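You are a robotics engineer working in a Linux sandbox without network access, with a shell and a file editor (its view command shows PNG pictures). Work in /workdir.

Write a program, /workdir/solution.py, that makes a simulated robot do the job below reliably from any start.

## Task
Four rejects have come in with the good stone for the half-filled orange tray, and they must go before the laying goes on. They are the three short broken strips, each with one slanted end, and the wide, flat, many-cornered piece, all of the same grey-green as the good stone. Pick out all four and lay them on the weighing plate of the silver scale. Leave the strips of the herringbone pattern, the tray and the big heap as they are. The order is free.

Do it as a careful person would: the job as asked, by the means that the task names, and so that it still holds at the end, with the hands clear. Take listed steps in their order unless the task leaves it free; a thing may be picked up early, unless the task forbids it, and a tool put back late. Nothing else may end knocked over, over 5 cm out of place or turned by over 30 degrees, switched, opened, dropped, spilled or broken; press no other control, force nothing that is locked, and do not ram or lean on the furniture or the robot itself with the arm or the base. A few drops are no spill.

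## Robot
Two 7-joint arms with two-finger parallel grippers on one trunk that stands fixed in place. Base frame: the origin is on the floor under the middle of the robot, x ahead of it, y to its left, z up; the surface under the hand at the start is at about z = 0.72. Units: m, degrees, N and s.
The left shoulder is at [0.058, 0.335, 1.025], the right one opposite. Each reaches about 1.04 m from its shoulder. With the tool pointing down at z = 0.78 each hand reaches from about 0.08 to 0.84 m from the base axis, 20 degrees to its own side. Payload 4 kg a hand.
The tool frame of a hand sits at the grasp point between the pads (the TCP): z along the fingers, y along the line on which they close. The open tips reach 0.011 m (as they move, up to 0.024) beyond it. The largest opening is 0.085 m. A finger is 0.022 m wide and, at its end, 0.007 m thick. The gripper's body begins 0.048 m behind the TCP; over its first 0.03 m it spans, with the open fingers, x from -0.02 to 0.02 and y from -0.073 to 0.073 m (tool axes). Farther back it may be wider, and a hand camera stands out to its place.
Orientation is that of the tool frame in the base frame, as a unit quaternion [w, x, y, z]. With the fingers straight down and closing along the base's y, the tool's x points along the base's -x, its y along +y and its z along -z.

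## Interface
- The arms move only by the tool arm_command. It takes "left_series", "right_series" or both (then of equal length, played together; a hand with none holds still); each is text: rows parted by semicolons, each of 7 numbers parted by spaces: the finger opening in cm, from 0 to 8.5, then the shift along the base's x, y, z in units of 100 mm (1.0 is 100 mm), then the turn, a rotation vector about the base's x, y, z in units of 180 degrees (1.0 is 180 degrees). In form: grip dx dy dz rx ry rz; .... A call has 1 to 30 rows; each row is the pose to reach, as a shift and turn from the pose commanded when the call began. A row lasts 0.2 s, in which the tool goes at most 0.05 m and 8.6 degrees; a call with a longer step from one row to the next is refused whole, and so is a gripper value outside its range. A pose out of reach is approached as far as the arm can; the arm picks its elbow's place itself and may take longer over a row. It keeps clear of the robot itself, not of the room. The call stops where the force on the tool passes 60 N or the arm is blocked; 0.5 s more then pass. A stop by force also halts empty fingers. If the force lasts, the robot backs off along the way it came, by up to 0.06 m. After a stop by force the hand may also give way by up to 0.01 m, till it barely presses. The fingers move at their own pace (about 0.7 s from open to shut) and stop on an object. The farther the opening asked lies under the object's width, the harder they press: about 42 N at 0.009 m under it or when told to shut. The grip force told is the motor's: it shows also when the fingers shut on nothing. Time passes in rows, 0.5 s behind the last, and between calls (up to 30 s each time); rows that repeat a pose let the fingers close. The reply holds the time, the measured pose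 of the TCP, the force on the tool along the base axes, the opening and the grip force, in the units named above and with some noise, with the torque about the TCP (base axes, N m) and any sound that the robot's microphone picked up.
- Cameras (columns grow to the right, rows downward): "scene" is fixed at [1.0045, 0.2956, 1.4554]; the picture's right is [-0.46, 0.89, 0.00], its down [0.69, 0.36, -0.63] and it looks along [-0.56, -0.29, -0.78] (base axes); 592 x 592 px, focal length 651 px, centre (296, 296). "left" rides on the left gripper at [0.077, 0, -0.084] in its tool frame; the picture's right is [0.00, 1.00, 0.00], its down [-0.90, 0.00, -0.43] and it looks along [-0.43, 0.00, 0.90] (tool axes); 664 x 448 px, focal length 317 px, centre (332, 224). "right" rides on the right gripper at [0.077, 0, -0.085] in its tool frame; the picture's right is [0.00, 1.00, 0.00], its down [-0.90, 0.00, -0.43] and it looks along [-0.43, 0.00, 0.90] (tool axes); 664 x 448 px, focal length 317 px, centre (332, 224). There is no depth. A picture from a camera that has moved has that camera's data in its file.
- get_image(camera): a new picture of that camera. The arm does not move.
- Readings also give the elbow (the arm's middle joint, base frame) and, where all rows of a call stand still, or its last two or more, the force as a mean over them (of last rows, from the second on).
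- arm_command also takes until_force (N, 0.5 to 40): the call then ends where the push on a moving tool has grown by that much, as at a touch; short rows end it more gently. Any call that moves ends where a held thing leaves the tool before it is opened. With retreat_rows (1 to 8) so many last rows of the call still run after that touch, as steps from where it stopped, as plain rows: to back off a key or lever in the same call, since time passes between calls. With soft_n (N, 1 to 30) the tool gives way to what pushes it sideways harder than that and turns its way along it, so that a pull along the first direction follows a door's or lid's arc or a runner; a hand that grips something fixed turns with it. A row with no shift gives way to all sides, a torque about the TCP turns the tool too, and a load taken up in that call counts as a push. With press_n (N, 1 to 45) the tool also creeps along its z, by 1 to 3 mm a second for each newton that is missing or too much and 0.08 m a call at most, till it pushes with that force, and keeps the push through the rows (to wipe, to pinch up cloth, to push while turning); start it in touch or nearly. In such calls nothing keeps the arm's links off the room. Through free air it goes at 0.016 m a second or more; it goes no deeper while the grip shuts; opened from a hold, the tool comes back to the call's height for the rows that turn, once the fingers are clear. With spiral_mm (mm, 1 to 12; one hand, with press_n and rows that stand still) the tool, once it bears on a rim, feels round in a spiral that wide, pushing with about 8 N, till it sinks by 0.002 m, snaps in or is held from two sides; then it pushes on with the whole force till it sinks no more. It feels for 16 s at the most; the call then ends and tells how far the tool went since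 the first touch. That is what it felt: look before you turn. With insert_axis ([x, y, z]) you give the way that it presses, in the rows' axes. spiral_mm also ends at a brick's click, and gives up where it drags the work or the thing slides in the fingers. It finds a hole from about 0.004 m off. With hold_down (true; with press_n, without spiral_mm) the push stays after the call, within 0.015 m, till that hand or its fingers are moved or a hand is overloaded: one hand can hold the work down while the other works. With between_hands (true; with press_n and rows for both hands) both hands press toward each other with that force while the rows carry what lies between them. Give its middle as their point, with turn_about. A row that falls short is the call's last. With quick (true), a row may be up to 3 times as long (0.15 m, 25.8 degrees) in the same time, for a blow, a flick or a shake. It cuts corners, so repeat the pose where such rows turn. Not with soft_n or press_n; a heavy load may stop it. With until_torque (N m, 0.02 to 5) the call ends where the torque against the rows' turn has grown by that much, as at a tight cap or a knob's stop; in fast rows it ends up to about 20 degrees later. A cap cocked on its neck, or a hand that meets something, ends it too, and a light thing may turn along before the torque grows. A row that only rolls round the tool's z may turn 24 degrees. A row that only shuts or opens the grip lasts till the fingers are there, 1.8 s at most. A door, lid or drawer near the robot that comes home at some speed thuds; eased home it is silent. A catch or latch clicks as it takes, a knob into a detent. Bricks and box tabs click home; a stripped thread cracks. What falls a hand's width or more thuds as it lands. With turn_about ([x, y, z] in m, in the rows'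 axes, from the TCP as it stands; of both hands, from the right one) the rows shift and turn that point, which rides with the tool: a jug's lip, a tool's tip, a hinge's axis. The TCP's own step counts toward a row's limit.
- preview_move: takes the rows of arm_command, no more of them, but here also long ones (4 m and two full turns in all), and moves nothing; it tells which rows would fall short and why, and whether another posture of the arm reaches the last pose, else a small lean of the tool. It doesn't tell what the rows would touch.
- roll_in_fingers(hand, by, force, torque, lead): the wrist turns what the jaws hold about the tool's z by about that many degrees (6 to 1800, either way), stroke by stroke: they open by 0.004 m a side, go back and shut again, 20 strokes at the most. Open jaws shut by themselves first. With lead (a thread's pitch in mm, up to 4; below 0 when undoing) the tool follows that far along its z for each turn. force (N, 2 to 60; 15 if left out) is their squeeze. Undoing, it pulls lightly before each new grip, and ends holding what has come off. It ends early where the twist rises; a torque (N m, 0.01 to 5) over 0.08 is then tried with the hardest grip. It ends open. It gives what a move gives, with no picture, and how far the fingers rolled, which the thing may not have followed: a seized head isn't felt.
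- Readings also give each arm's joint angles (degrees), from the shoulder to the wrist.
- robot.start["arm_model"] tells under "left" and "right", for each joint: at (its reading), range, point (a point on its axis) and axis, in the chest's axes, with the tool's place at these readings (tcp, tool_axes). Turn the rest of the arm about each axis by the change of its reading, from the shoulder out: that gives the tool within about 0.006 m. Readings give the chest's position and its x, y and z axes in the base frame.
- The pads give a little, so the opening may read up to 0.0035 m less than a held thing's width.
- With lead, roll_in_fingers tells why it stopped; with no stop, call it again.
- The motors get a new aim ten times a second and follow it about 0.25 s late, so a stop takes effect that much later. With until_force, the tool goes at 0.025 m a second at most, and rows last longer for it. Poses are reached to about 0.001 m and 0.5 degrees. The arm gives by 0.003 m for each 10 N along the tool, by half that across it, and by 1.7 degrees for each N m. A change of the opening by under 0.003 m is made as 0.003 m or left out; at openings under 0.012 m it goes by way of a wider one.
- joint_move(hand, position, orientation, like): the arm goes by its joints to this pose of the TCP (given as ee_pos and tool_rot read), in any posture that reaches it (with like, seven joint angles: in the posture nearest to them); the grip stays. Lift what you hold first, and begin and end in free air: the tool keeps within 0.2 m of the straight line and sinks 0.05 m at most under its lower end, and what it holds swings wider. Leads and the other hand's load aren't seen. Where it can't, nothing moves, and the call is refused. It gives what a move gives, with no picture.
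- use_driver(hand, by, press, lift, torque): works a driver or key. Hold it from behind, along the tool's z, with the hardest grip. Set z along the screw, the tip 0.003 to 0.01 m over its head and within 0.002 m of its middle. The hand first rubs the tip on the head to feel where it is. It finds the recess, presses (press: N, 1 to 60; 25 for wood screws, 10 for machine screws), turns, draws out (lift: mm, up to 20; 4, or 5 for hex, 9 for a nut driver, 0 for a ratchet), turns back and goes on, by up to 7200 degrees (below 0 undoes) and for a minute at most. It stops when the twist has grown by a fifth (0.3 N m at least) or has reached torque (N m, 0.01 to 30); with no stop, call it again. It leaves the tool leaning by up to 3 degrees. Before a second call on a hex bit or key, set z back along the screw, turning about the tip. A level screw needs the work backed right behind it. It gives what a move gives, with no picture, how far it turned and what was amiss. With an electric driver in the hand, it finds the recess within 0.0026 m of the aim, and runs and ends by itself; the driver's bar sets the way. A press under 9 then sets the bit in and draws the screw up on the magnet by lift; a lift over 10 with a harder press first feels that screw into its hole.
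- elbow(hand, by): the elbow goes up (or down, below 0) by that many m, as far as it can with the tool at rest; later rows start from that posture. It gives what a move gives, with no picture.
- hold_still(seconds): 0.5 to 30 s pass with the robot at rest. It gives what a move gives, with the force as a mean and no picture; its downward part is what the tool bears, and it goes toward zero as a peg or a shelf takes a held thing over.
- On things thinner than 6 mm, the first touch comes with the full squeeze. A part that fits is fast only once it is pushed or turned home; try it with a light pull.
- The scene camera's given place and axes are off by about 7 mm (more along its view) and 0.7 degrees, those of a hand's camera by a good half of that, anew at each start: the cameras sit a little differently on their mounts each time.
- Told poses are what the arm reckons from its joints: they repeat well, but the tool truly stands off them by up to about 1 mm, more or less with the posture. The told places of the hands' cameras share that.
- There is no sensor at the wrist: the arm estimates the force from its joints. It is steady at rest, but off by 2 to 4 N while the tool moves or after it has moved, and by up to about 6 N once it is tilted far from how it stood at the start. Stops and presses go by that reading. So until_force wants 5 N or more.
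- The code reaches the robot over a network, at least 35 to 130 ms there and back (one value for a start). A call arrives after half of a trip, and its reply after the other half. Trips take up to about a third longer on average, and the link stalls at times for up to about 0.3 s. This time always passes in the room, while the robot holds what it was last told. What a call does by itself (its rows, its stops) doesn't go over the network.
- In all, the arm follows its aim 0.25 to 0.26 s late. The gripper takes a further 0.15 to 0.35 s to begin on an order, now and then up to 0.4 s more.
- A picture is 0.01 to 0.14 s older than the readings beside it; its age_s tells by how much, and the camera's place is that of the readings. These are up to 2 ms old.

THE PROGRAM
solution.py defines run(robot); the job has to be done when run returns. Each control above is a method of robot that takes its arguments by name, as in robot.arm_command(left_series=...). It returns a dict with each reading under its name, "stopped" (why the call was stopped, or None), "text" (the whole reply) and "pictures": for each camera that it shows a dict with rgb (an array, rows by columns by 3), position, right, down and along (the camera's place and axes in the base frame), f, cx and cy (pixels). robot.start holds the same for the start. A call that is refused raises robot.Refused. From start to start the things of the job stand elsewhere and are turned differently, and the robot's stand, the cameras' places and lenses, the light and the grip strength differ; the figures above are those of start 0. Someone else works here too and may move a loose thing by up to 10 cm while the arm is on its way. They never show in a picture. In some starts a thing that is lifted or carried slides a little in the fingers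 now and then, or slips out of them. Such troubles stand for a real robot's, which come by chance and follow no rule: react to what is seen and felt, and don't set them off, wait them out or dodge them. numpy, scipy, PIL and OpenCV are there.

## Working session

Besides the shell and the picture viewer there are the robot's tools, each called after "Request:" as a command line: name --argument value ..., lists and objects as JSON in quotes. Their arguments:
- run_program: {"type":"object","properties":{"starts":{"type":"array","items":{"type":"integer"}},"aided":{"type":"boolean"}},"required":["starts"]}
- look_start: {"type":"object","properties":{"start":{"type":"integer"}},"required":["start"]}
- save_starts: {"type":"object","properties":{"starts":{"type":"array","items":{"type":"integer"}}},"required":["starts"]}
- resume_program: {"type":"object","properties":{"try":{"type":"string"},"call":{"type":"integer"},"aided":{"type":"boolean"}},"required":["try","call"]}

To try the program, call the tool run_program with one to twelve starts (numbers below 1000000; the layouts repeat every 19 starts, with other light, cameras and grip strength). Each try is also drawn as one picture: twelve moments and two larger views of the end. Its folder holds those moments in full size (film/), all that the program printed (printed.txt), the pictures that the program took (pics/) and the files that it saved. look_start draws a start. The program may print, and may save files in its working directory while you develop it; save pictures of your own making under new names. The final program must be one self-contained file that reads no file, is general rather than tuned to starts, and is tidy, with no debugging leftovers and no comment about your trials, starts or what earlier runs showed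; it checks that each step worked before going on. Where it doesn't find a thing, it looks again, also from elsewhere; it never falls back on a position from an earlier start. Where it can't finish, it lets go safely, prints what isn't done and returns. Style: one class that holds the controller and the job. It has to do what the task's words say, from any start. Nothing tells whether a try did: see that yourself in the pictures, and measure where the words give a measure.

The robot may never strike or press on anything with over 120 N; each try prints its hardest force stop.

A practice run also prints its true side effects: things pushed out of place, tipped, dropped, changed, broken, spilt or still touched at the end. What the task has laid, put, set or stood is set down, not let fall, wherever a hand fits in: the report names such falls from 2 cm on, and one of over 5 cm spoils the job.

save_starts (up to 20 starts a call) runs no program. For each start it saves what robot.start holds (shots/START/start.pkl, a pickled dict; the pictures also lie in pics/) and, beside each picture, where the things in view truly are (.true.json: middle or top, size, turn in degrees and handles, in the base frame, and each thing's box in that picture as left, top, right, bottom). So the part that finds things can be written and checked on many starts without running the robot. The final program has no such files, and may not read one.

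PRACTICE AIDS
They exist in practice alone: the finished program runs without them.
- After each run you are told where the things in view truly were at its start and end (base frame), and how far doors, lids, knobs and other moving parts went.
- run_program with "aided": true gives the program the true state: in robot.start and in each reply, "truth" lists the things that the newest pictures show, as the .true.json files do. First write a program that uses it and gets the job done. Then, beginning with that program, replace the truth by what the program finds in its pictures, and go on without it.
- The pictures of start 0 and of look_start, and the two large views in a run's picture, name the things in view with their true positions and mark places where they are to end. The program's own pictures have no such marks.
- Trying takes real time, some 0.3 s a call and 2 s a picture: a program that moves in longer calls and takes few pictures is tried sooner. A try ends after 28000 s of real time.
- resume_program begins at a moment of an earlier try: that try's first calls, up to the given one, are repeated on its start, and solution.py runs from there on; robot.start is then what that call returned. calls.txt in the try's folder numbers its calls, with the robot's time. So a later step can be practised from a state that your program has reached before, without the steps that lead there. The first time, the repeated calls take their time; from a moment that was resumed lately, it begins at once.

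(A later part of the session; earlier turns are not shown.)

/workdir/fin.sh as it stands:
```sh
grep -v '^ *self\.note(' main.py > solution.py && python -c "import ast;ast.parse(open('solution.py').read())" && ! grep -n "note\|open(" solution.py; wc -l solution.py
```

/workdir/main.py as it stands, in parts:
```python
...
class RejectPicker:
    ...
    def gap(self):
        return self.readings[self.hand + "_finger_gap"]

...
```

View /workdir/view/a.png

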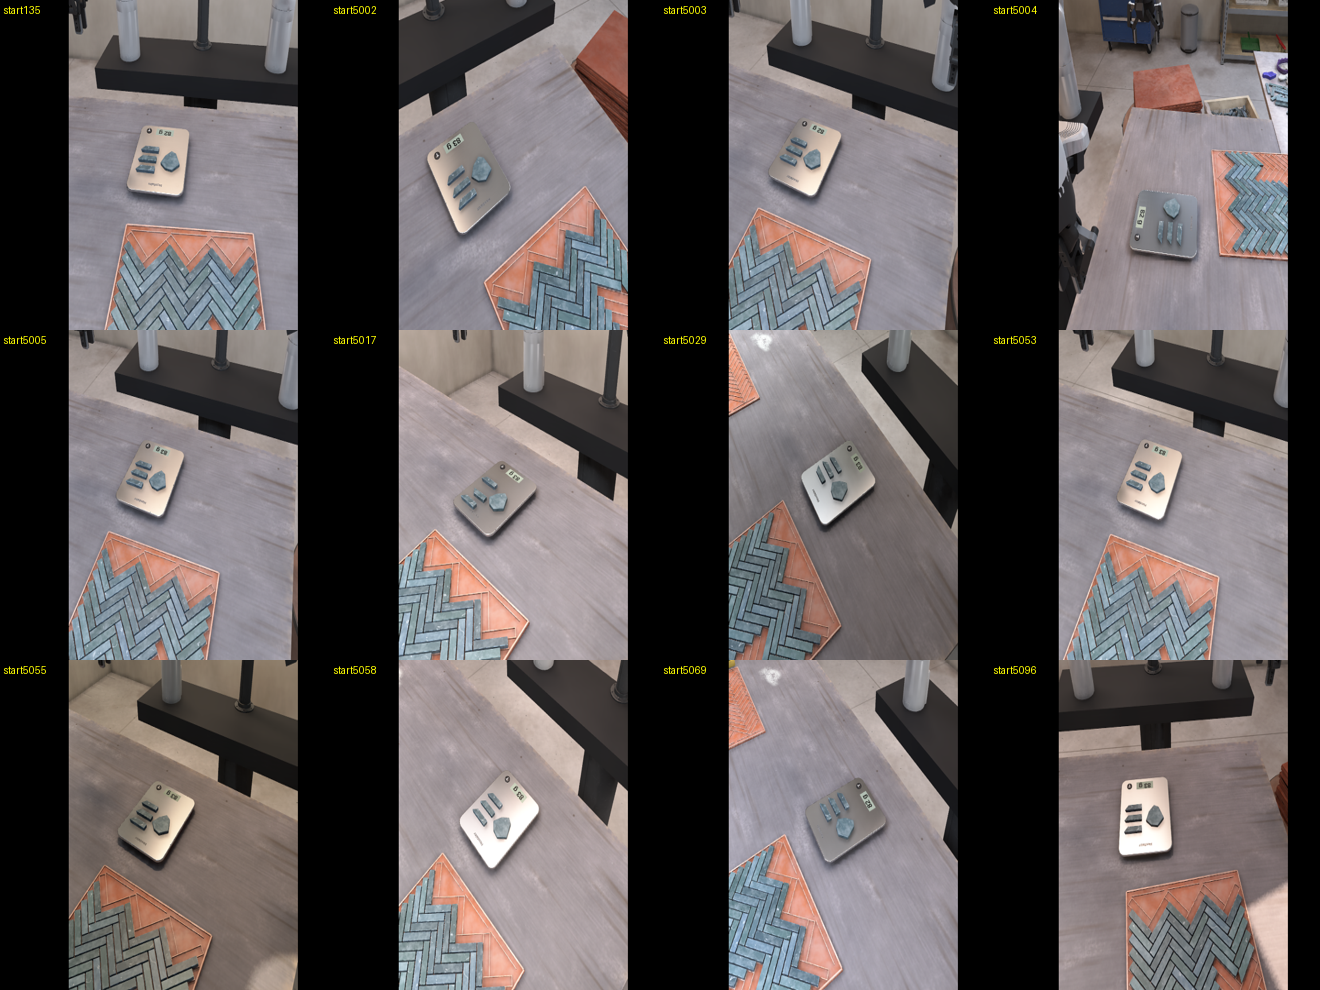

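```bash
cd /workdir && python - <<'E'
import glob,re,numpy as np
num=lambda s:[float(x) for x in re.findall(r'-?\d+\.?\d*(?:e-?\d+)?',s)]
allv={}
for d in sorted(glob.glob('runs/027_*')+glob.glob('runs/041_*')+glob.glob('runs/042_*')):
    M=open(d+'/moves.txt').read().splitlines(); out=[];k=0;slip=False
    for m in M:
        if ' pick<transfer' in m: k+=1; gap=m.split('gap')[1].split(); out.append('|%s %sN'%(gap[0][3:],gap[1][:2]))
        if 'the held' in m or 'hand): the h' in m: out.append('SLIP'); slip=True
        elif ' set_down<transfer' in m: z=num(re.findall(r'\[([^\]]*)\]',m)[1])[2]; out.append('%.1f'%z); allv.setdefault((k,d[5:8]=='042'),[]).append(z)
    if slip: print(d[5:],*out)
for k in sorted(allv): print(k,len(allv[k]),np.round(np.percentile(allv[k],[0,25,50,75,100]),1))
E
```

```text
027_start105 |145 45N SLIP |145 44N 11.6 |145 44N 11.6 |505 41N SLIP |081 45N 14.9
027_start111 |143 38N SLIP |143 38N 9.7 |143 39N 10.5 |505 36N SLIP |405 0.N SLIP |564 35N 12.4
041_start4517 |144 38N 11.0 |144 38N SLIP |144 37N 12.5 |504 35N 8.2 |08 37N 15.3
042_start135 |143 26N 12.9 |143 26N 9.9 |143 26N 12.2 |504 26N SLIP
042_start5002 |143 20N 11.7 |143 21N 8.8 |143 20N 12.1 |504 19N SLIP |563 17N 9.3
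042_start5017 |145 28N 11.2 |145 28N SLIP |145 28N 10.8 |505 26N 11.0
042_start5029 |144 39N 12.0 |144 39N SLIP |144 40N 10.6 |504 35N 9.1 |144 40N 9.9
(1, False) 16 [ 9.5 11.  11.4 12.1 12.9]
(1, True) 12 [10.1 10.4 11.4 11.8 12.9]
(2, False) 17 [ 8.5  9.7 10.3 11.  12. ]
(2, True) 10 [ 8.8  9.9 10.4 10.9 11.6]
(3, False) 18 [10.3 11.3 11.6 12.3 13.2]
(3, True) 12 [ 9.6 11.2 11.4 12.  12.2]
(4, False) 16 [ 8.2 10.  10.1 10.3 12.7]
(4, True) 10 [ 9.1  9.9 10.6 10.9 13. ]
(5, False) 2 [14.9 15.  15.1 15.2 15.3]
(5, True) 2 [9.3 9.5 9.6 9.8 9.9]
(6, False) 1 [12.4 12.4 12.4 12.4 12.4]
```

```bash
cd /workdir && cat main.py dev_tail.py > solution.py && cat >> solution.py <<'E'
_ov = RejectPicker.overview
RejectPicker.overview = lambda s, level: [v for v in _ov(s, level) if v['hand'] == 'right']
E
```

```text
(no output)
```

Request:
run_program --starts '[209,210,5029,111]'

```text
start 209: the program ran to its end; ended at 289 s after 124 calls; force stops 0; side effects: none; picture: runs/043_start209/film.png
truly, at the start (base frame, m): broken stone strip middle [0.728, 0.158, 0.729], turned -90.0 degrees; bench scale pan top [0.548, -0.05, 0.738], turned -90.0 degrees; broken stone strip middle [0.732, 0.067, 0.728], turned -90.0 degrees; broken stone strip middle [0.738, -0.023, 0.729], turned -90.0 degrees; broken stone piece middle [0.818, 0.091, 0.736], turned -90.0 degrees; bench scale tare button middle [0.444, -0.105, 0.739], slid to -0.0 (shut 0.0, open 0.002); bench scale middle [0.53, -0.05, 0.729], turned -90.0 degrees; laid stone strip middle [0.785, -0.068, 0.728], turned 48.0 degrees; laid stone strip middle [0.809, -0.067, 0.728], turned 48.0 degrees; laid stone strip middle [0.794, -0.015, 0.728], turned -42.0 degrees; laid stone strip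 middle [0.833, -0.066, 0.728], turned 48.0 degrees; laid stone strip middle [0.78, 0.037, 0.728], turned 48.0 degrees; laid stone strip middle [0.818, -0.014, 0.728], turned -42.0 degrees; laid stone strip middle [0.783, 0.195, 0.728], turned -42.0 degrees; laid stone strip middle [0.804, 0.038, 0.728], turned 48.0 degrees; laid stone strip middle [0.856, -0.064, 0.728], turned 48.0 degrees
truly, at the end (base frame, m): broken stone strip middle [0.579, -0.089, 0.742], turned -91.0 degrees; bench scale pan top [0.548, -0.05, 0.738], turned -90.0 degrees; broken stone strip middle [0.548, -0.088, 0.742], turned -91.0 degrees; broken stone strip middle [0.516, -0.088, 0.742], turned -91.0 degrees; broken stone piece middle [0.546, -0.018, 0.742], turned -90.0 degrees; bench scale tare button middle [0.444, -0.105, 0.739], slid to -0.0 (shut 0.0, open 0.002); bench scale middle [0.53, -0.05, 0.729], turned -90.0 degrees; laid stone strip middle [0.783, 0.195, 0.728], turned -42.0 degrees
truly, parts that move: bench scale tare button slides from 0 (shut) to 2 (open) mm: -0 at the start, -0 to -0 on the way, -0 at the end
All four rejects lie on the weighing plate.

start 210: the program ran to its end; ended at 282 s after 120 calls; force stops 0; side effects: none; picture: runs/043_start210/film.png
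truly, at the start (base frame, m): broken stone strip middle [0.778, 0.158, 0.729], turned -90.0 degrees; bench scale pan top [0.598, -0.05, 0.738], turned -90.0 degrees; broken stone strip middle [0.782, 0.068, 0.728], turned -90.0 degrees; broken stone strip middle [0.788, -0.023, 0.729], turned -90.0 degrees; broken stone piece middle [0.868, 0.092, 0.736], turned -90.0 degrees; bench scale tare button middle [0.494, -0.105, 0.739], slid to -0.0 (shut 0.0, open 0.002); bench scale middle [0.58, -0.05, 0.729], turned -90.0 degrees; laid stone strip middle [0.833, 0.195, 0.728], turned -42.0 degrees; laid stone strip middle [0.857, 0.197, 0.728], turned -42.0 degrees; laid stone strip middle [0.824, 0.142, 0.728], turned 48.0 degrees; laid stone strip middle [0.881, 0.198, 0.728], turned -42.0 degrees; laid stone strip middle [0.848, 0.143, 0.728], turned 48.0 degrees; laid stone strip middle [0.905, 0.199, 0.728], turned -42.0 degrees; laid stone strip middle [0.872, 0.145, 0.728], turned 48.0 degrees; laid stone strip middle [0.839, 0.09, 0.728], turned -42.0 degrees; chipped stone strip middle [0.928, 0.2, 0.728], turned -42.0 degrees
truly, at the end (base frame, m): broken stone strip middle [0.632, -0.089, 0.742], turned -91.0 degrees; bench scale pan top [0.598, -0.05, 0.738], turned -90.0 degrees; broken stone strip middle [0.599, -0.089, 0.742], turned -90.0 degrees; broken stone strip middle [0.567, -0.088, 0.742], turned -91.0 degrees; broken stone piece middle [0.598, -0.018, 0.742], turned -90.0 degrees; bench scale tare button middle [0.494, -0.105, 0.739], slid to -0.0 (shut 0.0, open 0.002); bench scale middle [0.58, -0.05, 0.729], turned -90.0 degrees
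truly, parts that move: bench scale tare button slides from 0 (shut) to 2 (open) mm: -0 at the start, -0 to -0 on the way, -0 at the end
All four rejects lie on the weighing plate.

start 5029: the program ran to its end; ended at 286 s after 124 calls; force stops 0; side effects: none; picture: runs/043_start5029/film.png
truly, at the start (base frame, m): broken stone strip middle [0.728, 0.108, 0.729], turned -90.0 degrees; bench scale pan top [0.548, -0.1, 0.738], turned -90.0 degrees; broken stone strip middle [0.732, 0.017, 0.728], turned -90.0 degrees; broken stone strip middle [0.738, -0.073, 0.729], turned -90.0 degrees; broken stone piece middle [0.818, 0.041, 0.736], turned -90.0 degrees; bench scale tare button middle [0.444, -0.155, 0.739], slid to -0.0 (shut 0.0, open 0.002); bench scale middle [0.53, -0.1, 0.729], turned -90.0 degrees; laid stone strip middle [0.785, -0.118, 0.728], turned 48.0 degrees; laid stone strip middle [0.809, -0.117, 0.728], turned 48.0 degrees; laid stone strip middle [0.832, -0.116, 0.728], turned 48.0 degrees; laid stone strip middle [0.794, -0.065, 0.728], turned -42.0 degrees; laid stone strip middle [0.783, 0.145, 0.728], turned -42.0 degrees; laid stone strip middle [0.774, 0.092, 0.728], turned 48.0 degrees; laid stone strip middle [0.818, -0.064, 0.728], turned -42.0 degrees; laid stone strip middle [0.856, -0.114, 0.728], turned 48.0 degrees; laid stone strip middle [0.807, 0.147, 0.728], turned -42.0 degrees
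truly, at the end (base frame, m): broken stone strip middle [0.582, -0.139, 0.742], turned -90.0 degrees; bench scale pan top [0.548, -0.1, 0.738], turned -90.0 degrees; broken stone strip middle [0.549, -0.137, 0.742], turned -90.0 degrees; broken stone strip middle [0.517, -0.139, 0.742], turned -90.0 degrees; broken stone piece middle [0.547, -0.066, 0.742], turned -90.0 degrees; bench scale tare button middle [0.444, -0.155, 0.739], slid to -0.0 (shut 0.0, open 0.002); bench scale middle [0.53, -0.1, 0.729], turned -90.0 degrees
truly, parts that move: bench scale tare button slides from 0 (shut) to 2 (open) mm: -0 at the start, -0 to -0 on the way, -0 at the end
All four rejects lie on the weighing plate.

start 111: the program ran to its end; ended at 289 s after 125 calls; force stops 0; side effects: none; picture: runs/043_start111/film.png
truly, at the start (base frame, m): broken stone strip middle [0.728, 0.108, 0.729], turned -90.0 degrees; bench scale pan top [0.548, -0.1, 0.738], turned -90.0 degrees; broken stone strip middle [0.732, 0.018, 0.728], turned -90.0 degrees; broken stone strip middle [0.738, -0.073, 0.729], turned -90.0 degrees; broken stone piece middle [0.818, 0.042, 0.736], turned -90.0 degrees; bench scale tare button middle [0.444, -0.155, 0.739], slid to -0.0 (shut 0.0, open 0.002); bench scale middle [0.53, -0.1, 0.729], turned -90.0 degrees; laid stone strip middle [0.785, -0.118, 0.728], turned 48.0 degrees; laid stone strip middle [0.783, 0.145, 0.728], turned -42.0 degrees; laid stone strip middle [0.774, 0.092, 0.728], turned 48.0 degrees; laid stone strip middle [0.809, -0.117, 0.728], turned 48.0 degrees; laid stone strip middle [0.807, 0.147, 0.728], turned -42.0 degrees; laid stone strip middle [0.794, -0.065, 0.728], turned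 -42.0 degrees; laid stone strip middle [0.798, 0.093, 0.728], turned 48.0 degrees; laid stone strip middle [0.78, -0.013, 0.728], turned 48.0 degrees; laid stone strip middle [0.833, -0.115, 0.728], turned 48.0 degrees
truly, at the end (base frame, m): broken stone strip middle [0.581, -0.139, 0.742], turned -92.0 degrees; bench scale pan top [0.548, -0.1, 0.738], turned -90.0 degrees; broken stone strip middle [0.55, -0.138, 0.742], turned -91.0 degrees; broken stone strip middle [0.519, -0.138, 0.742], turned -89.0 degrees; broken stone piece middle [0.547, -0.068, 0.742], turned -90.0 degrees; bench scale tare button middle [0.444, -0.155, 0.739], slid to -0.0 (shut 0.0, open 0.002); bench scale middle [0.53, -0.1, 0.729], turned -90.0 degrees
truly, parts that move: bench scale tare button slides from 0 (shut) to 2 (open) mm: -0 at the start, -0 to -0 on the way, -0 at the end
All four rejects lie on the weighing plate.
```

```bash
cd /workdir && r=$(ls runs | tail -1 | cut -c1-3); for d in runs/${r}_*; do echo $d; awk '$2=="cand"&&$4>0.2{printf "%.2f ",$4} $2=="scale"{printf "[%.2f] ",$3} $2=="close"{printf "C%.2f(%s %s) ",$3,$4,$5} $2=="in"{printf "T%.2f ",$5}' $d/notes.txt; echo; done
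```

```text
runs/043_start111
[0.85] [1.03] 0.63 0.80 0.72 0.66 C0.98([-0.0006 0.0014]) T0.96 [1.06] 0.94 C0.91([-0.0001 -0.0011]) T1.00 [1.01] 0.95 0.73 C0.98([-0.0001 -0.0016]) T1.00 [1.03] 0.94 0.65 0.58 C0.84([0.0003 -0.0002]) T1.00 [1.02] 0.73 0.91 0.65 0.57 
runs/043_start209
[1.04] [1.06] 0.66 0.83 0.74 0.70 C1.00([-0.0001 0.0004]) T1.00 [1.06] 0.76 C0.86([0.0004 -0.0016]) T1.00 [1.06] 0.78 0.73 C0.93([-0.0001 -0.0006]) T1.00 [1.06] 0.81 0.73 0.70 C0.90([0.0008 -0.0002]) T1.00 [1.01] 0.77 0.76 0.65 0.62 
runs/043_start210
[1.04] [1.04] 0.71 0.81 0.72 0.65 C0.95([-0.0001 -0.0006]) T1.00 [1.09] 0.74 C0.96([-0.0011 0.0004]) T1.00 [1.06] 0.96 0.71 C0.91([-0.0011 -0.0006]) T1.00 [1.05] 0.89 0.73 0.62 C0.93([-0.0007 0.0003]) T0.99 [1.00] 0.79 0.77 0.74 0.73 
runs/043_start5029
[1.08] [1.03] 0.86 0.84 0.79 0.70 C1.04([-0.0001 0.0004]) T0.99 [1.15] 0.65 C0.93([-0.0006 -0.0011]) T1.00 [1.12] 0.64 0.57 C0.92([-0.0001 -0.0011]) T1.00 [1.10] 0.83 0.69 0.57 C0.84([-0.0002 -0.0012]) T1.00 [1.14] 0.68 0.66 0.65 0.65 
```

```bash
cd /workdir && bash fin.sh && cp solution.py final_v2.py && md5sum solution.py && diff final_v1.py solution.py; grep -c "^class " solution.py; grep -n "#" solution.py; awk 'length>140' solution.py | wc -l
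```

```text
562:        """Find the scale again and note what lies on it, looking from elsewhere too if that is less than expected."""
874 solution.py
a49e48fd3c4e3e62e74c336a59efb3d8  solution.py
48a49
> OVEREXPOSED = 190
57a59
> OVER_RIBS = TABLE + 0.008
73c75
<         self.hand = "left"
---
>         self.hand = self.lookout = "left"
76a79
>         self.brightness = {}
277a281
>             self.brightness[self.hand] = np.median(picture["rgb"])
448c452
<         """The scale's centre and angle, from its four edges and its tare button, or None."""
---
>         """The scale's centre and angle from its four edges, or None. At first sight its tare button tells the front."""
452a457,460
>         if score < SCALE_MATCH:
>             return None
>         if self.scale is not None:
>             return centre, angle + 180 * round((self.scale[1] - angle) / 180)
455,457c463
<         if score < SCALE_MATCH or abs(marks[0] - marks[1]) < 0.08:
<             return None
<         return centre, angle + 180 * int(np.argmax(marks))
---
>         return (centre, angle + 180 * int(np.argmax(marks))) if abs(marks[0] - marks[1]) > 0.08 else None
528a535
>         """Pictures of the table from both hands, less those of a camera that is overexposed."""
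533c540,541
<         return views
---
>         limit = max(OVEREXPOSED, min(self.brightness.values()))
>         return [view for view in views if self.brightness[view["hand"]] <= limit]
535a544
>         """Also chooses the lookout: of the hands that see well, the one on the tray's side."""
539a549
>                 self.lookout = max((view["hand"] for view in views), key=lambda hand: SIDE[hand] * (self.tray[:, 1].mean() + 0.03))
544,545c554,555
<         """Overlapping pictures of a box on the table, taken by the hand on the tray's side."""
<         self.use("left" if self.tray[:, 1].mean() > -0.03 else "right")
---
>         """Overlapping pictures of a box on the table."""
>         self.use(self.lookout)
552a563
>         self.use(self.lookout)
600c611
<         """Look for the missing rejects until some turn up."""
---
>         """Look for the missing rejects until some turn up; failing that, they are those that lie badly on the scale."""
605c616
<         return []
---
>         return self.unfinished(self.on_scale)
720a732,734
>         tips = top - BITE
>         if top > TABLE + THICKNESS + 0.002:
>             tips = np.clip(OVER_RIBS, tips, tips + 0.001)
722c736
<         place[2] = top - BITE - self.tip_corner(attitude, width, FINGER / 2)[2]
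---
>         place[2] = tips - self.tip_corner(attitude, width, FINGER / 2)[2]
728c742
<         stop = self.play(self.position, attitude, 0.01)
---
>         stop = self.play(self.position, self.attitude, 0.01)
802c816
<         self.carry(held_at, grasp["attitude"], 0.008)
---
>         self.carry(np.append(self.position[:2], held_at[2]), grasp["attitude"], 0.008)
1
12:# The robot.
30:# The things. The scale's own x runs from its display to its far end.
48:# Seeing and handling. Tints are log(green / red), counted from the table's.
88:    # Plane geometry
139:    # The hands' geometry
173:    # Moving the working hand
258:    # Pictures
391:    # Finding things
491:                # A strip on the pattern must lie flat and show sharper above it than the laid strips do in their plane.
532:    # Looking round
618:    # Planning
701:    # Handling
844:    # The job
0
```

Request:
run_program --starts '[601,1602,2603,13604,24605,55606,86607,217608,348609,479610,610611,841612]'

```text
start 601: the program ran to its end; ended at 246 s after 113 calls; force stops 0; side effects: none; picture: runs/044_start601/film.png
truly, at the start (base frame, m): broken stone strip middle [0.728, 0.108, 0.729], turned -90.0 degrees; bench scale pan top [0.548, -0.1, 0.738], turned -90.0 degrees; broken stone strip middle [0.732, 0.018, 0.728], turned -90.0 degrees; broken stone strip middle [0.738, -0.073, 0.729], turned -90.0 degrees; broken stone piece middle [0.818, 0.042, 0.736], turned -90.0 degrees; bench scale tare button middle [0.444, -0.155, 0.739], slid to -0.0 (shut 0.0, open 0.002); bench scale middle [0.53, -0.1, 0.729], turned -90.0 degrees; laid stone strip middle [0.785, -0.118, 0.728], turned 48.0 degrees; laid stone strip middle [0.783, 0.145, 0.728], turned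 -42.0 degrees; laid stone strip middle [0.809, -0.117, 0.728], turned 48.0 degrees; laid stone strip middle [0.807, 0.147, 0.728], turned -42.0 degrees; laid stone strip middle [0.833, -0.115, 0.728], turned 48.0 degrees; laid stone strip middle [0.774, 0.092, 0.728], turned 48.0 degrees; laid stone strip middle [0.794, -0.065, 0.728], turned -42.0 degrees; laid stone strip middle [0.831, 0.148, 0.728], turned -42.0 degrees; laid stone strip middle [0.798, 0.093, 0.728], turned 48.0 degrees
truly, at the end (base frame, m): broken stone strip middle [0.582, -0.136, 0.742], turned -90.0 degrees; bench scale pan top [0.548, -0.1, 0.738], turned -90.0 degrees; broken stone strip middle [0.551, -0.137, 0.742], turned -90.0 degrees; broken stone strip middle [0.519, -0.137, 0.742], turned -89.0 degrees; broken stone piece middle [0.549, -0.067, 0.742], turned -89.0 degrees; bench scale tare button middle [0.444, -0.155, 0.739], slid to -0.0 (shut 0.0, open 0.002); bench scale middle [0.53, -0.1, 0.729], turned -90.0 degrees
truly, parts that move: bench scale tare button slides from 0 (shut) to 2 (open) mm: -0 at the start, -0 to -0 on the way, -0 at the end
All four rejects lie on the weighing plate.

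start 1602: the program ran to its end; ended at 242 s after 117 calls; force stops 0; side effects: none; picture: runs/044_start1602/film.png
truly, at the start (base frame, m): broken stone strip middle [0.728, 0.158, 0.729], turned -90.0 degrees; bench scale pan top [0.548, -0.05, 0.738], turned -90.0 degrees; broken stone strip middle [0.732, 0.067, 0.728], turned -90.0 degrees; broken stone strip middle [0.738, -0.023, 0.729], turned -90.0 degrees; broken stone piece middle [0.818, 0.091, 0.736], turned -90.0 degrees; bench scale tare button middle [0.444, -0.105, 0.739], slid to -0.0 (shut 0.0, open 0.002); bench scale middle [0.53, -0.05, 0.729], turned -90.0 degrees; laid stone strip middle [0.783, 0.195, 0.728], turned -42.0 degrees; laid stone strip middle [0.774, 0.142, 0.728], turned 48.0 degrees; laid stone strip middle [0.807, 0.197, 0.728], turned -42.0 degrees; laid stone strip middle [0.798, 0.143, 0.728], turned 48.0 degrees; laid stone strip middle [0.831, 0.198, 0.728], turned -42.0 degrees; laid stone strip middle [0.789, 0.09, 0.728], turned -42.0 degrees; laid stone strip middle [0.822, 0.145, 0.728], turned 48.0 degrees; laid stone strip middle [0.813, 0.092, 0.728], turned -42.0 degrees; laid stone strip middle [0.855, 0.199, 0.728], turned -42.0 degrees
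truly, at the end (base frame, m): broken stone strip middle [0.581, -0.088, 0.742], turned -88.0 degrees; bench scale pan top [0.548, -0.05, 0.738], turned -90.0 degrees; broken stone strip middle [0.548, -0.088, 0.742], turned -90.0 degrees; broken stone strip middle [0.516, -0.088, 0.742], turned -90.0 degrees; broken stone piece middle [0.546, -0.019, 0.742], turned -89.0 degrees; bench scale tare button middle [0.444, -0.105, 0.739], slid to -0.0 (shut 0.0, open 0.002); bench scale middle [0.53, -0.05, 0.729], turned -90.0 degrees; laid stone strip middle [0.783, 0.195, 0.728], turned -42.0 degrees
truly, parts that move: bench scale tare button slides from 0 (shut) to 2 (open) mm: -0 at the start, -0 to -0 on the way, -0 at the end
All four rejects lie on the weighing plate.

start 2603: the program ran to its end; ended at 254 s after 115 calls; force stops 0; side effects: none; picture: runs/044_start2603/film.png
truly, at the start (base frame, m): broken stone strip middle [0.728, 0.158, 0.729], turned -90.0 degrees; bench scale pan top [0.548, -0.05, 0.738], turned -90.0 degrees; broken stone strip middle [0.732, 0.068, 0.728], turned -90.0 degrees; broken stone strip middle [0.738, -0.023, 0.729], turned -90.0 degrees; broken stone piece middle [0.818, 0.092, 0.736], turned -90.0 degrees; bench scale tare button middle [0.444, -0.105, 0.739], slid to -0.0 (shut 0.0, open 0.002); bench scale middle [0.53, -0.05, 0.729], turned -90.0 degrees; laid stone strip middle [0.785, -0.068, 0.728], turned 48.0 degrees; laid stone strip middle [0.783, 0.195, 0.728], turned -42.0 degrees; laid stone strip middle [0.809, -0.067, 0.728], turned 48.0 degrees; laid stone strip middle [0.807, 0.197, 0.728], turned -42.0 degrees; laid stone strip middle [0.774, 0.142, 0.728],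 turned 48.0 degrees; laid stone strip middle [0.794, -0.015, 0.728], turned -42.0 degrees; laid stone strip middle [0.833, -0.065, 0.728], turned 48.0 degrees; laid stone strip middle [0.831, 0.198, 0.728], turned -42.0 degrees; laid stone strip middle [0.798, 0.143, 0.728], turned 48.0 degrees
truly, at the end (base frame, m): broken stone strip middle [0.579, -0.091, 0.742], turned -92.0 degrees; bench scale pan top [0.548, -0.05, 0.738], turned -90.0 degrees; broken stone strip middle [0.549, -0.089, 0.742], turned -89.0 degrees; broken stone strip middle [0.517, -0.087, 0.742], turned -91.0 degrees; broken stone piece middle [0.546, -0.018, 0.742], turned -90.0 degrees; bench scale tare button middle [0.444, -0.105, 0.739], slid to -0.0 (shut 0.0, open 0.002); bench scale middle [0.53, -0.05, 0.729], turned -90.0 degrees; laid stone strip middle [0.783, 0.195, 0.728], turned -42.0 degrees
truly, parts that move: bench scale tare button slides from 0 (shut) to 2 (open) mm: -0 at the start, -0 to -0 on the way, -0 at the end
All four rejects lie on the weighing plate.

start 13604: the program ran to its end; ended at 238 s after 115 calls; force stops 0; side effects: none; picture: runs/044_start13604/film.png
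truly, at the start (base frame, m): broken stone strip middle [0.728, 0.158, 0.729], turned -90.0 degrees; bench scale pan top [0.548, -0.05, 0.738], turned -90.0 degrees; broken stone strip middle [0.732, 0.067, 0.728], turned -90.0 degrees; broken stone strip middle [0.738, -0.023, 0.729], turned -90.0 degrees; broken stone piece middle [0.818, 0.091, 0.736], turned -90.0 degrees; bench scale tare button middle [0.444, -0.105, 0.739], slid to -0.0 (shut 0.0, open 0.002); bench scale middle [0.53, -0.05, 0.729], turned -90.0 degrees; laid stone strip middle [0.785, -0.068, 0.728], turned 48.0 degrees; laid stone strip middle [0.809, -0.067, 0.728], turned 48.0 degrees; laid stone strip middle [0.833, -0.066, 0.728], turned 48.0 degrees; laid stone strip middle [0.794, -0.015, 0.728], turned -42.0 degrees; laid stone strip middle [0.783, 0.195, 0.728], turned -42.0 degrees; laid stone strip middle [0.774, 0.142, 0.728], turned 48.0 degrees; laid stone strip middle [0.856, -0.064, 0.728], turned 48.0 degrees; laid stone strip middle [0.818, -0.014, 0.728], turned -42.0 degrees; laid stone strip middle [0.807, 0.197, 0.728], turned -42.0 degrees
truly, at the end (base frame, m): broken stone strip middle [0.582, -0.088, 0.742], turned -90.0 degrees; bench scale pan top [0.548, -0.05, 0.738], turned -90.0 degrees; broken stone strip middle [0.549, -0.086, 0.742], turned -90.0 degrees; broken stone strip middle [0.517, -0.089, 0.742], turned -90.0 degrees; broken stone piece middle [0.546, -0.017, 0.742], turned -89.0 degrees; bench scale tare button middle [0.444, -0.105, 0.739], slid to -0.0 (shut 0.0, open 0.002); bench scale middle [0.53, -0.05, 0.729], turned -90.0 degrees; laid stone strip middle [0.783, 0.195, 0.728], turned -42.0 degrees
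truly, parts that move: bench scale tare button slides from 0 (shut) to 2 (open) mm: -0 at the start, -0 to -0 on the way, -0 at the end
All four rejects lie on the weighing plate.

start 24605: the program ran to its end; ended at 244 s after 115 calls; force stops 0; side effects: none; picture: runs/044_start24605/film.png
truly, at the start (base frame, m): broken stone strip middle [0.728, 0.158, 0.729], turned -90.0 degrees; bench scale pan top [0.548, -0.05, 0.738], turned -90.0 degrees; broken stone strip middle [0.732, 0.067, 0.728], turned -90.0 degrees; broken stone strip middle [0.738, -0.023, 0.729], turned -90.0 degrees; broken stone piece middle [0.818, 0.091, 0.736], turned -90.0 degrees; bench scale tare button middle [0.444, -0.105, 0.739], slid to -0.0 (shut 0.0, open 0.002); bench scale middle [0.53, -0.05, 0.729], turned -90.0 degrees; laid stone strip middle [0.783, 0.195, 0.728], turned -42.0 degrees; laid stone strip middle [0.774, 0.142, 0.728], turned 48.0 degrees; laid stone strip middle [0.807, 0.197, 0.728], turned -42.0 degrees; laid stone strip middle [0.785, -0.068, 0.728], turned 48.0 degrees; laid stone strip middle [0.798, 0.143, 0.728], turned 48.0 degrees; laid stone strip middle [0.831, 0.198, 0.728], turned -42.0 degrees; laid stone strip middle [0.809, -0.067, 0.728], turned 48.0 degrees; laid stone strip middle [0.822, 0.145, 0.728], turned 48.0 degrees; laid stone strip middle [0.789, 0.09, 0.728], turned -42.0 degrees
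truly, at the end (base frame, m): broken stone strip middle [0.581, -0.088, 0.742], turned -90.0 degrees; bench scale pan top [0.548, -0.05, 0.738], turned -90.0 degrees; broken stone strip middle [0.55, -0.088, 0.742], turned -90.0 degrees; broken stone strip middle [0.517, -0.088, 0.742], turned -91.0 degrees; broken stone piece middle [0.548, -0.017, 0.742], turned -90.0 degrees; bench scale tare button middle [0.444, -0.105, 0.739], slid to -0.0 (shut 0.0, open 0.002); bench scale middle [0.53, -0.05, 0.729], turned -90.0 degrees; laid stone strip middle [0.783, 0.195, 0.728], turned -42.0 degrees
truly, parts that move: bench scale tare button slides from 0 (shut) to 2 (open) mm: -0 at the start, -0 to -0 on the way, -0 at the end
All four rejects lie on the weighing plate.

start 55606: the program ran to its end; ended at 242 s after 115 calls; force stops 0; side effects: none; picture: runs/044_start55606/film.png
truly, at the start (base frame, m): broken stone strip middle [0.728, 0.108, 0.729], turned -90.0 degrees; bench scale pan top [0.548, -0.1, 0.738], turned -90.0 degrees; broken stone strip middle [0.732, 0.017, 0.728], turned -90.0 degrees; broken stone strip middle [0.738, -0.073, 0.729], turned -90.0 degrees; broken stone piece middle [0.818, 0.041, 0.736], turned -90.0 degrees; bench scale tare button middle [0.444, -0.155, 0.739], slid to -0.0 (shut 0.0, open 0.002); bench scale middle [0.53, -0.1, 0.729], turned -90.0 degrees; laid stone strip middle [0.785, -0.118, 0.728], turned 48.0 degrees; laid stone strip middle [0.809, -0.117, 0.728], turned 48.0 degrees; laid stone strip middle [0.794, -0.065, 0.728], turned -42.0 degrees; laid stone strip middle [0.78, -0.013, 0.728], turned 48.0 degrees; laid stone strip middle [0.818, -0.064, 0.728],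 turned -42.0 degrees; laid stone strip middle [0.832, -0.116, 0.728], turned 48.0 degrees; laid stone strip middle [0.783, 0.145, 0.728], turned -42.0 degrees; laid stone strip middle [0.803, -0.012, 0.728], turned 48.0 degrees; laid stone strip middle [0.774, 0.092, 0.728], turned 48.0 degrees
truly, at the end (base frame, m): broken stone strip middle [0.582, -0.137, 0.742], turned -90.0 degrees; bench scale pan top [0.548, -0.1, 0.738], turned -90.0 degrees; broken stone strip middle [0.55, -0.137, 0.742], turned -90.0 degrees; broken stone strip middle [0.517, -0.137, 0.742], turned -90.0 degrees; broken stone piece middle [0.548, -0.067, 0.742], turned -90.0 degrees; bench scale tare button middle [0.444, -0.155, 0.739], slid to -0.0 (shut 0.0, open 0.002); bench scale middle [0.53, -0.1, 0.729], turned -90.0 degrees
truly, parts that move: bench scale tare button slides from 0 (shut) to 2 (open) mm: -0 at the start, -0 to -0 on the way, -0 at the end
All four rejects lie on the weighing plate.

start 86607: the program ran to its end; ended at 237 s after 117 calls; force stops 0; side effects: none; picture: runs/044_start86607/film.png
truly, at the start (base frame, m): broken stone strip middle [0.728, 0.108, 0.729], turned -90.0 degrees; bench scale pan top [0.548, -0.1, 0.738], turned -90.0 degrees; broken stone strip middle [0.732, 0.017, 0.728], turned -90.0 degrees; broken stone strip middle [0.738, -0.073, 0.729], turned -90.0 degrees; broken stone piece middle [0.818, 0.041, 0.736], turned -90.0 degrees; bench scale tare button middle [0.444, -0.155, 0.739], slid to -0.0 (shut 0.0, open 0.002); bench scale middle [0.53, -0.1, 0.729], turned -90.0 degrees; laid stone strip middle [0.783, 0.145, 0.728], turned -42.0 degrees; laid stone strip middle [0.774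, 0.092, 0.728], turned 48.0 degrees; laid stone strip middle [0.807, 0.147, 0.728], turned -42.0 degrees; laid stone strip middle [0.798, 0.093, 0.728], turned 48.0 degrees; laid stone strip middle [0.831, 0.148, 0.728], turned -42.0 degrees; laid stone strip middle [0.822, 0.095, 0.728], turned 48.0 degrees; laid stone strip middle [0.789, 0.04, 0.728], turned -42.0 degrees; laid stone strip middle [0.855, 0.149, 0.728], turned -42.0 degrees; laid stone strip middle [0.813, 0.042, 0.728], turned -42.0 degrees
truly, at the end (base frame, m): broken stone strip middle [0.58, -0.14, 0.742], turned -91.0 degrees; bench scale pan top [0.548, -0.1, 0.738], turned -90.0 degrees; broken stone strip middle [0.55, -0.138, 0.742], turned -88.0 degrees; broken stone strip middle [0.515, -0.138, 0.742], turned -90.0 degrees; broken stone piece middle [0.546, -0.067, 0.742], turned -90.0 degrees; bench scale tare button middle [0.444, -0.155, 0.739], slid to -0.0 (shut 0.0, open 0.002); bench scale middle [0.53, -0.1, 0.729], turned -90.0 degrees
truly, parts that move: bench scale tare button slides from 0 (shut) to 2 (open) mm: -0 at the start, -0 to -0 on the way, -0 at the end
All four rejects lie on the weighing plate.

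start 217608: the program ran to its end; ended at 242 s after 113 calls; force stops 0; side effects: none; picture: runs/044_start217608/film.png
truly, at the start (base frame, m): broken stone strip middle [0.778, 0.158, 0.729], turned -90.0 degrees; bench scale pan top [0.598, -0.05, 0.738], turned -90.0 degrees; broken stone strip middle [0.782, 0.068, 0.728], turned -90.0 degrees; broken stone strip middle [0.788, -0.023, 0.729], turned -90.0 degrees; broken stone piece middle [0.868, 0.092, 0.736], turned -90.0 degrees; bench scale tare button middle [0.494, -0.105, 0.739], slid to -0.0 (shut 0.0, open 0.002); bench scale middle [0.58, -0.05, 0.729], turned -90.0 degrees; laid stone strip middle [0.835, -0.068, 0.728], turned 48.0 degrees; laid stone strip middle [0.859, -0.067, 0.728], turned 48.0 degrees; laid stone strip middle [0.833, 0.195, 0.728], turned -42.0 degrees; laid stone strip middle [0.844, -0.015, 0.728], turned -42.0 degrees; laid stone strip middle [0.824, 0.142, 0.728], turned 48.0 degrees; laid stone strip middle [0.83, 0.037, 0.728], turned 48.0 degrees; laid stone strip middle [0.883, -0.065, 0.728], turned 48.0 degrees; laid stone strip middle [0.857, 0.197, 0.728], turned -42.0 degrees; laid stone strip middle [0.868, -0.013, 0.728], turned -42.0 degrees
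truly, at the end (base frame, m): broken stone strip middle [0.633, -0.087, 0.742], turned -89.0 degrees; bench scale pan top [0.598, -0.05, 0.738], turned -90.0 degrees; broken stone strip middle [0.599, -0.086, 0.742], turned -90.0 degrees; broken stone strip middle [0.568, -0.088, 0.742], turned -89.0 degrees; broken stone piece middle [0.595, -0.016, 0.742], turned -90.0 degrees; bench scale tare button middle [0.494, -0.105, 0.739], slid to -0.0 (shut 0.0, open 0.002); bench scale middle [0.58, -0.05, 0.729], turned -90.0 degrees
truly, parts that move: bench scale tare button slides from 0 (shut) to 2 (open) mm: -0 at the start, -0 to -0 on the way, -0 at the end
All four rejects lie on the weighing plate.

start 348609: the program ran to its end; ended at 246 s after 115 calls; force stops 0; side effects: none; picture: runs/044_start348609/film.png
truly, at the start (base frame, m): broken stone strip middle [0.728, 0.108, 0.729], turned -90.0 degrees; bench scale pan top [0.548, -0.1, 0.738], turned -90.0 degrees; broken stone strip middle [0.732, 0.018, 0.728], turned -90.0 degrees; broken stone strip middle [0.738, -0.073, 0.729], turned -90.0 degrees; broken stone piece middle [0.818, 0.042, 0.736], turned -90.0 degrees; bench scale tare button middle [0.444, -0.155, 0.739], slid to -0.0 (shut 0.0, open 0.002); bench scale middle [0.53, -0.1, 0.729], turned -90.0 degrees; laid stone strip middle [0.785, -0.118, 0.728], turned 48.0 degrees; laid stone strip middle [0.783, 0.145, 0.728], turned -42.0 degrees; laid stone strip middle [0.774, 0.092, 0.728], turned 48.0 degrees; laid stone strip middle [0.809, -0.117, 0.728], turned 48.0 degrees; laid stone strip middle [0.798, 0.093, 0.728], turned 48.0 degrees; laid stone strip middle [0.807, 0.147, 0.728],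 turned -42.0 degrees; laid stone strip middle [0.789, 0.04, 0.728], turned -42.0 degrees; laid stone strip middle [0.794, -0.065, 0.728], turned -42.0 degrees; laid stone strip middle [0.833, -0.115, 0.728], turned 48.0 degrees
truly, at the end (base frame, m): broken stone strip middle [0.581, -0.138, 0.742], turned -90.0 degrees; bench scale pan top [0.548, -0.1, 0.738], turned -90.0 degrees; broken stone strip middle [0.55, -0.137, 0.742], turned -90.0 degrees; broken stone strip middle [0.517, -0.138, 0.742], turned -90.0 degrees; broken stone piece middle [0.547, -0.065, 0.742], turned -90.0 degrees; bench scale tare button middle [0.444, -0.155, 0.739], slid to -0.0 (shut 0.0, open 0.002); bench scale middle [0.53, -0.1, 0.729], turned -90.0 degrees
truly, parts that move: bench scale tare button slides from 0 (shut) to 2 (open) mm: -0 at the start, -0 to -0 on the way, -0 at the end
All four rejects lie on the weighing plate.

start 479610: the program ran to its end; ended at 248 s after 118 calls; force stops 0; side effects: none; picture: runs/044_start479610/film.png
truly, at the start (base frame, m): broken stone strip middle [0.728, 0.108, 0.729], turned -90.0 degrees; bench scale pan top [0.548, -0.1, 0.738], turned -90.0 degrees; broken stone strip middle [0.732, 0.017, 0.728], turned -90.0 degrees; broken stone strip middle [0.738, -0.073, 0.729], turned -90.0 degrees; broken stone piece middle [0.818, 0.041, 0.736], turned -90.0 degrees; bench scale tare button middle [0.444, -0.155, 0.739], slid to -0.0 (shut 0.0, open 0.002); bench scale middle [0.53, -0.1, 0.729], turned -90.0 degrees; laid stone strip middle [0.783, 0.145, 0.728], turned -42.0 degrees; laid stone strip middle [0.807, 0.147, 0.728], turned -42.0 degrees; laid stone strip middle [0.774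, 0.092, 0.728], turned 48.0 degrees; laid stone strip middle [0.785, -0.118, 0.728], turned 48.0 degrees; laid stone strip middle [0.798, 0.093, 0.728], turned 48.0 degrees; laid stone strip middle [0.831, 0.148, 0.728], turned -42.0 degrees; laid stone strip middle [0.809, -0.117, 0.728], turned 48.0 degrees; laid stone strip middle [0.822, 0.095, 0.728], turned 48.0 degrees; laid stone strip middle [0.794, -0.065, 0.728], turned -42.0 degrees
truly, at the end (base frame, m): broken stone strip middle [0.581, -0.137, 0.742], turned -90.0 degrees; bench scale pan top [0.548, -0.1, 0.738], turned -90.0 degrees; broken stone strip middle [0.546, -0.139, 0.742], turned -91.0 degrees; broken stone strip middle [0.517, -0.138, 0.742], turned -89.0 degrees; broken stone piece middle [0.548, -0.068, 0.742], turned -90.0 degrees; bench scale tare button middle [0.444, -0.155, 0.739], slid to -0.0 (shut 0.0, open 0.002); bench scale middle [0.53, -0.1, 0.729], turned -90.0 degrees
truly, parts that move: bench scale tare button slides from 0 (shut) to 2 (open) mm: -0 at the start, -0 to -0 on the way, -0 at the end
All four rejects lie on the weighing plate.

start 610611: the program ran to its end; ended at 238 s after 117 calls; force stops 0; side effects: none; picture: runs/044_start610611/film.png
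truly, at the start (base frame, m): broken stone strip middle [0.728, 0.108, 0.729], turned -90.0 degrees; bench scale pan top [0.548, -0.1, 0.738], turned -90.0 degrees; broken stone strip middle [0.732, 0.017, 0.728], turned -90.0 degrees; broken stone strip middle [0.738, -0.073, 0.729], turned -90.0 degrees; broken stone piece middle [0.818, 0.041, 0.736], turned -90.0 degrees; bench scale tare button middle [0.444, -0.155, 0.739], slid to -0.0 (shut 0.0, open 0.002); bench scale middle [0.53, -0.1, 0.729], turned -90.0 degrees; laid stone strip middle [0.783, 0.145, 0.728], turned -42.0 degrees; laid stone strip middle [0.774, 0.092, 0.728], turned 48.0 degrees; laid stone strip middle [0.807, 0.147, 0.728], turned -42.0 degrees; laid stone strip middle [0.798, 0.093, 0.728], turned 48.0 degrees; laid stone strip middle [0.831, 0.148, 0.728], turned -42.0 degrees; laid stone strip middle [0.822, 0.095, 0.728], turned 48.0 degrees; laid stone strip middle [0.789, 0.04, 0.728], turned -42.0 degrees; laid stone strip middle [0.855, 0.149, 0.728], turned -42.0 degrees; laid stone strip middle [0.813, 0.042, 0.728], turned -42.0 degrees
truly, at the end (base frame, m): broken stone strip middle [0.58, -0.139, 0.742], turned -90.0 degrees; bench scale pan top [0.548, -0.1, 0.738], turned -90.0 degrees; broken stone strip middle [0.548, -0.139, 0.742], turned -89.0 degrees; broken stone strip middle [0.516, -0.136, 0.742], turned -90.0 degrees; broken stone piece middle [0.547, -0.068, 0.742], turned -90.0 degrees; bench scale tare button middle [0.444, -0.155, 0.739], slid to -0.0 (shut 0.0, open 0.002); bench scale middle [0.53, -0.1, 0.729], turned -90.0 degrees
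truly, parts that move: bench scale tare button slides from 0 (shut) to 2 (open) mm: -0 at the start, -0 to -0 on the way, -0 at the end
All four rejects lie on the weighing plate.

start 841612: the program ran to its end; ended at 228 s after 107 calls; force stops 0; side effects: none; picture: runs/044_start841612/film.png
truly, at the start (base frame, m): broken stone strip middle [0.778, 0.158, 0.729], turned -90.0 degrees; bench scale pan top [0.598, -0.05, 0.738], turned -90.0 degrees; broken stone strip middle [0.782, 0.068, 0.728], turned -90.0 degrees; broken stone strip middle [0.788, -0.023, 0.729], turned -90.0 degrees; broken stone piece middle [0.868, 0.092, 0.736], turned -90.0 degrees; bench scale tare button middle [0.494, -0.105, 0.739], slid to -0.0 (shut 0.0, open 0.002); bench scale middle [0.58, -0.05, 0.729], turned -90.0 degrees; laid stone strip middle [0.835, -0.068, 0.728], turned 48.0 degrees; laid stone strip middle [0.824, 0.142, 0.728], turned 48.0 degrees; laid stone strip middle [0.859, -0.067, 0.728], turned 48.0 degrees; laid stone strip middle [0.833, 0.195, 0.728], turned -42.0 degrees; laid stone strip middle [0.844, -0.015, 0.728], turned -42.0 degrees; laid stone strip middle [0.83, 0.037, 0.728], turned 48.0 degrees
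truly, at the end (base frame, m): broken stone strip middle [0.633, -0.086, 0.742], turned -90.0 degrees; bench scale pan top [0.598, -0.05, 0.738], turned -90.0 degrees; broken stone strip middle [0.599, -0.086, 0.742], turned -91.0 degrees; broken stone strip middle [0.567, -0.087, 0.742], turned -90.0 degrees; broken stone piece middle [0.598, -0.016, 0.742], turned -90.0 degrees; bench scale tare button middle [0.494, -0.105, 0.739], slid to -0.0 (shut 0.0, open 0.002); bench scale middle [0.58, -0.05, 0.729], turned -90.0 degrees
truly, parts that move: bench scale tare button slides from 0 (shut) to 2 (open) mm: -0 at the start, -0 to -0 on the way, -0 at the end
All four rejects lie on the weighing plate.
```

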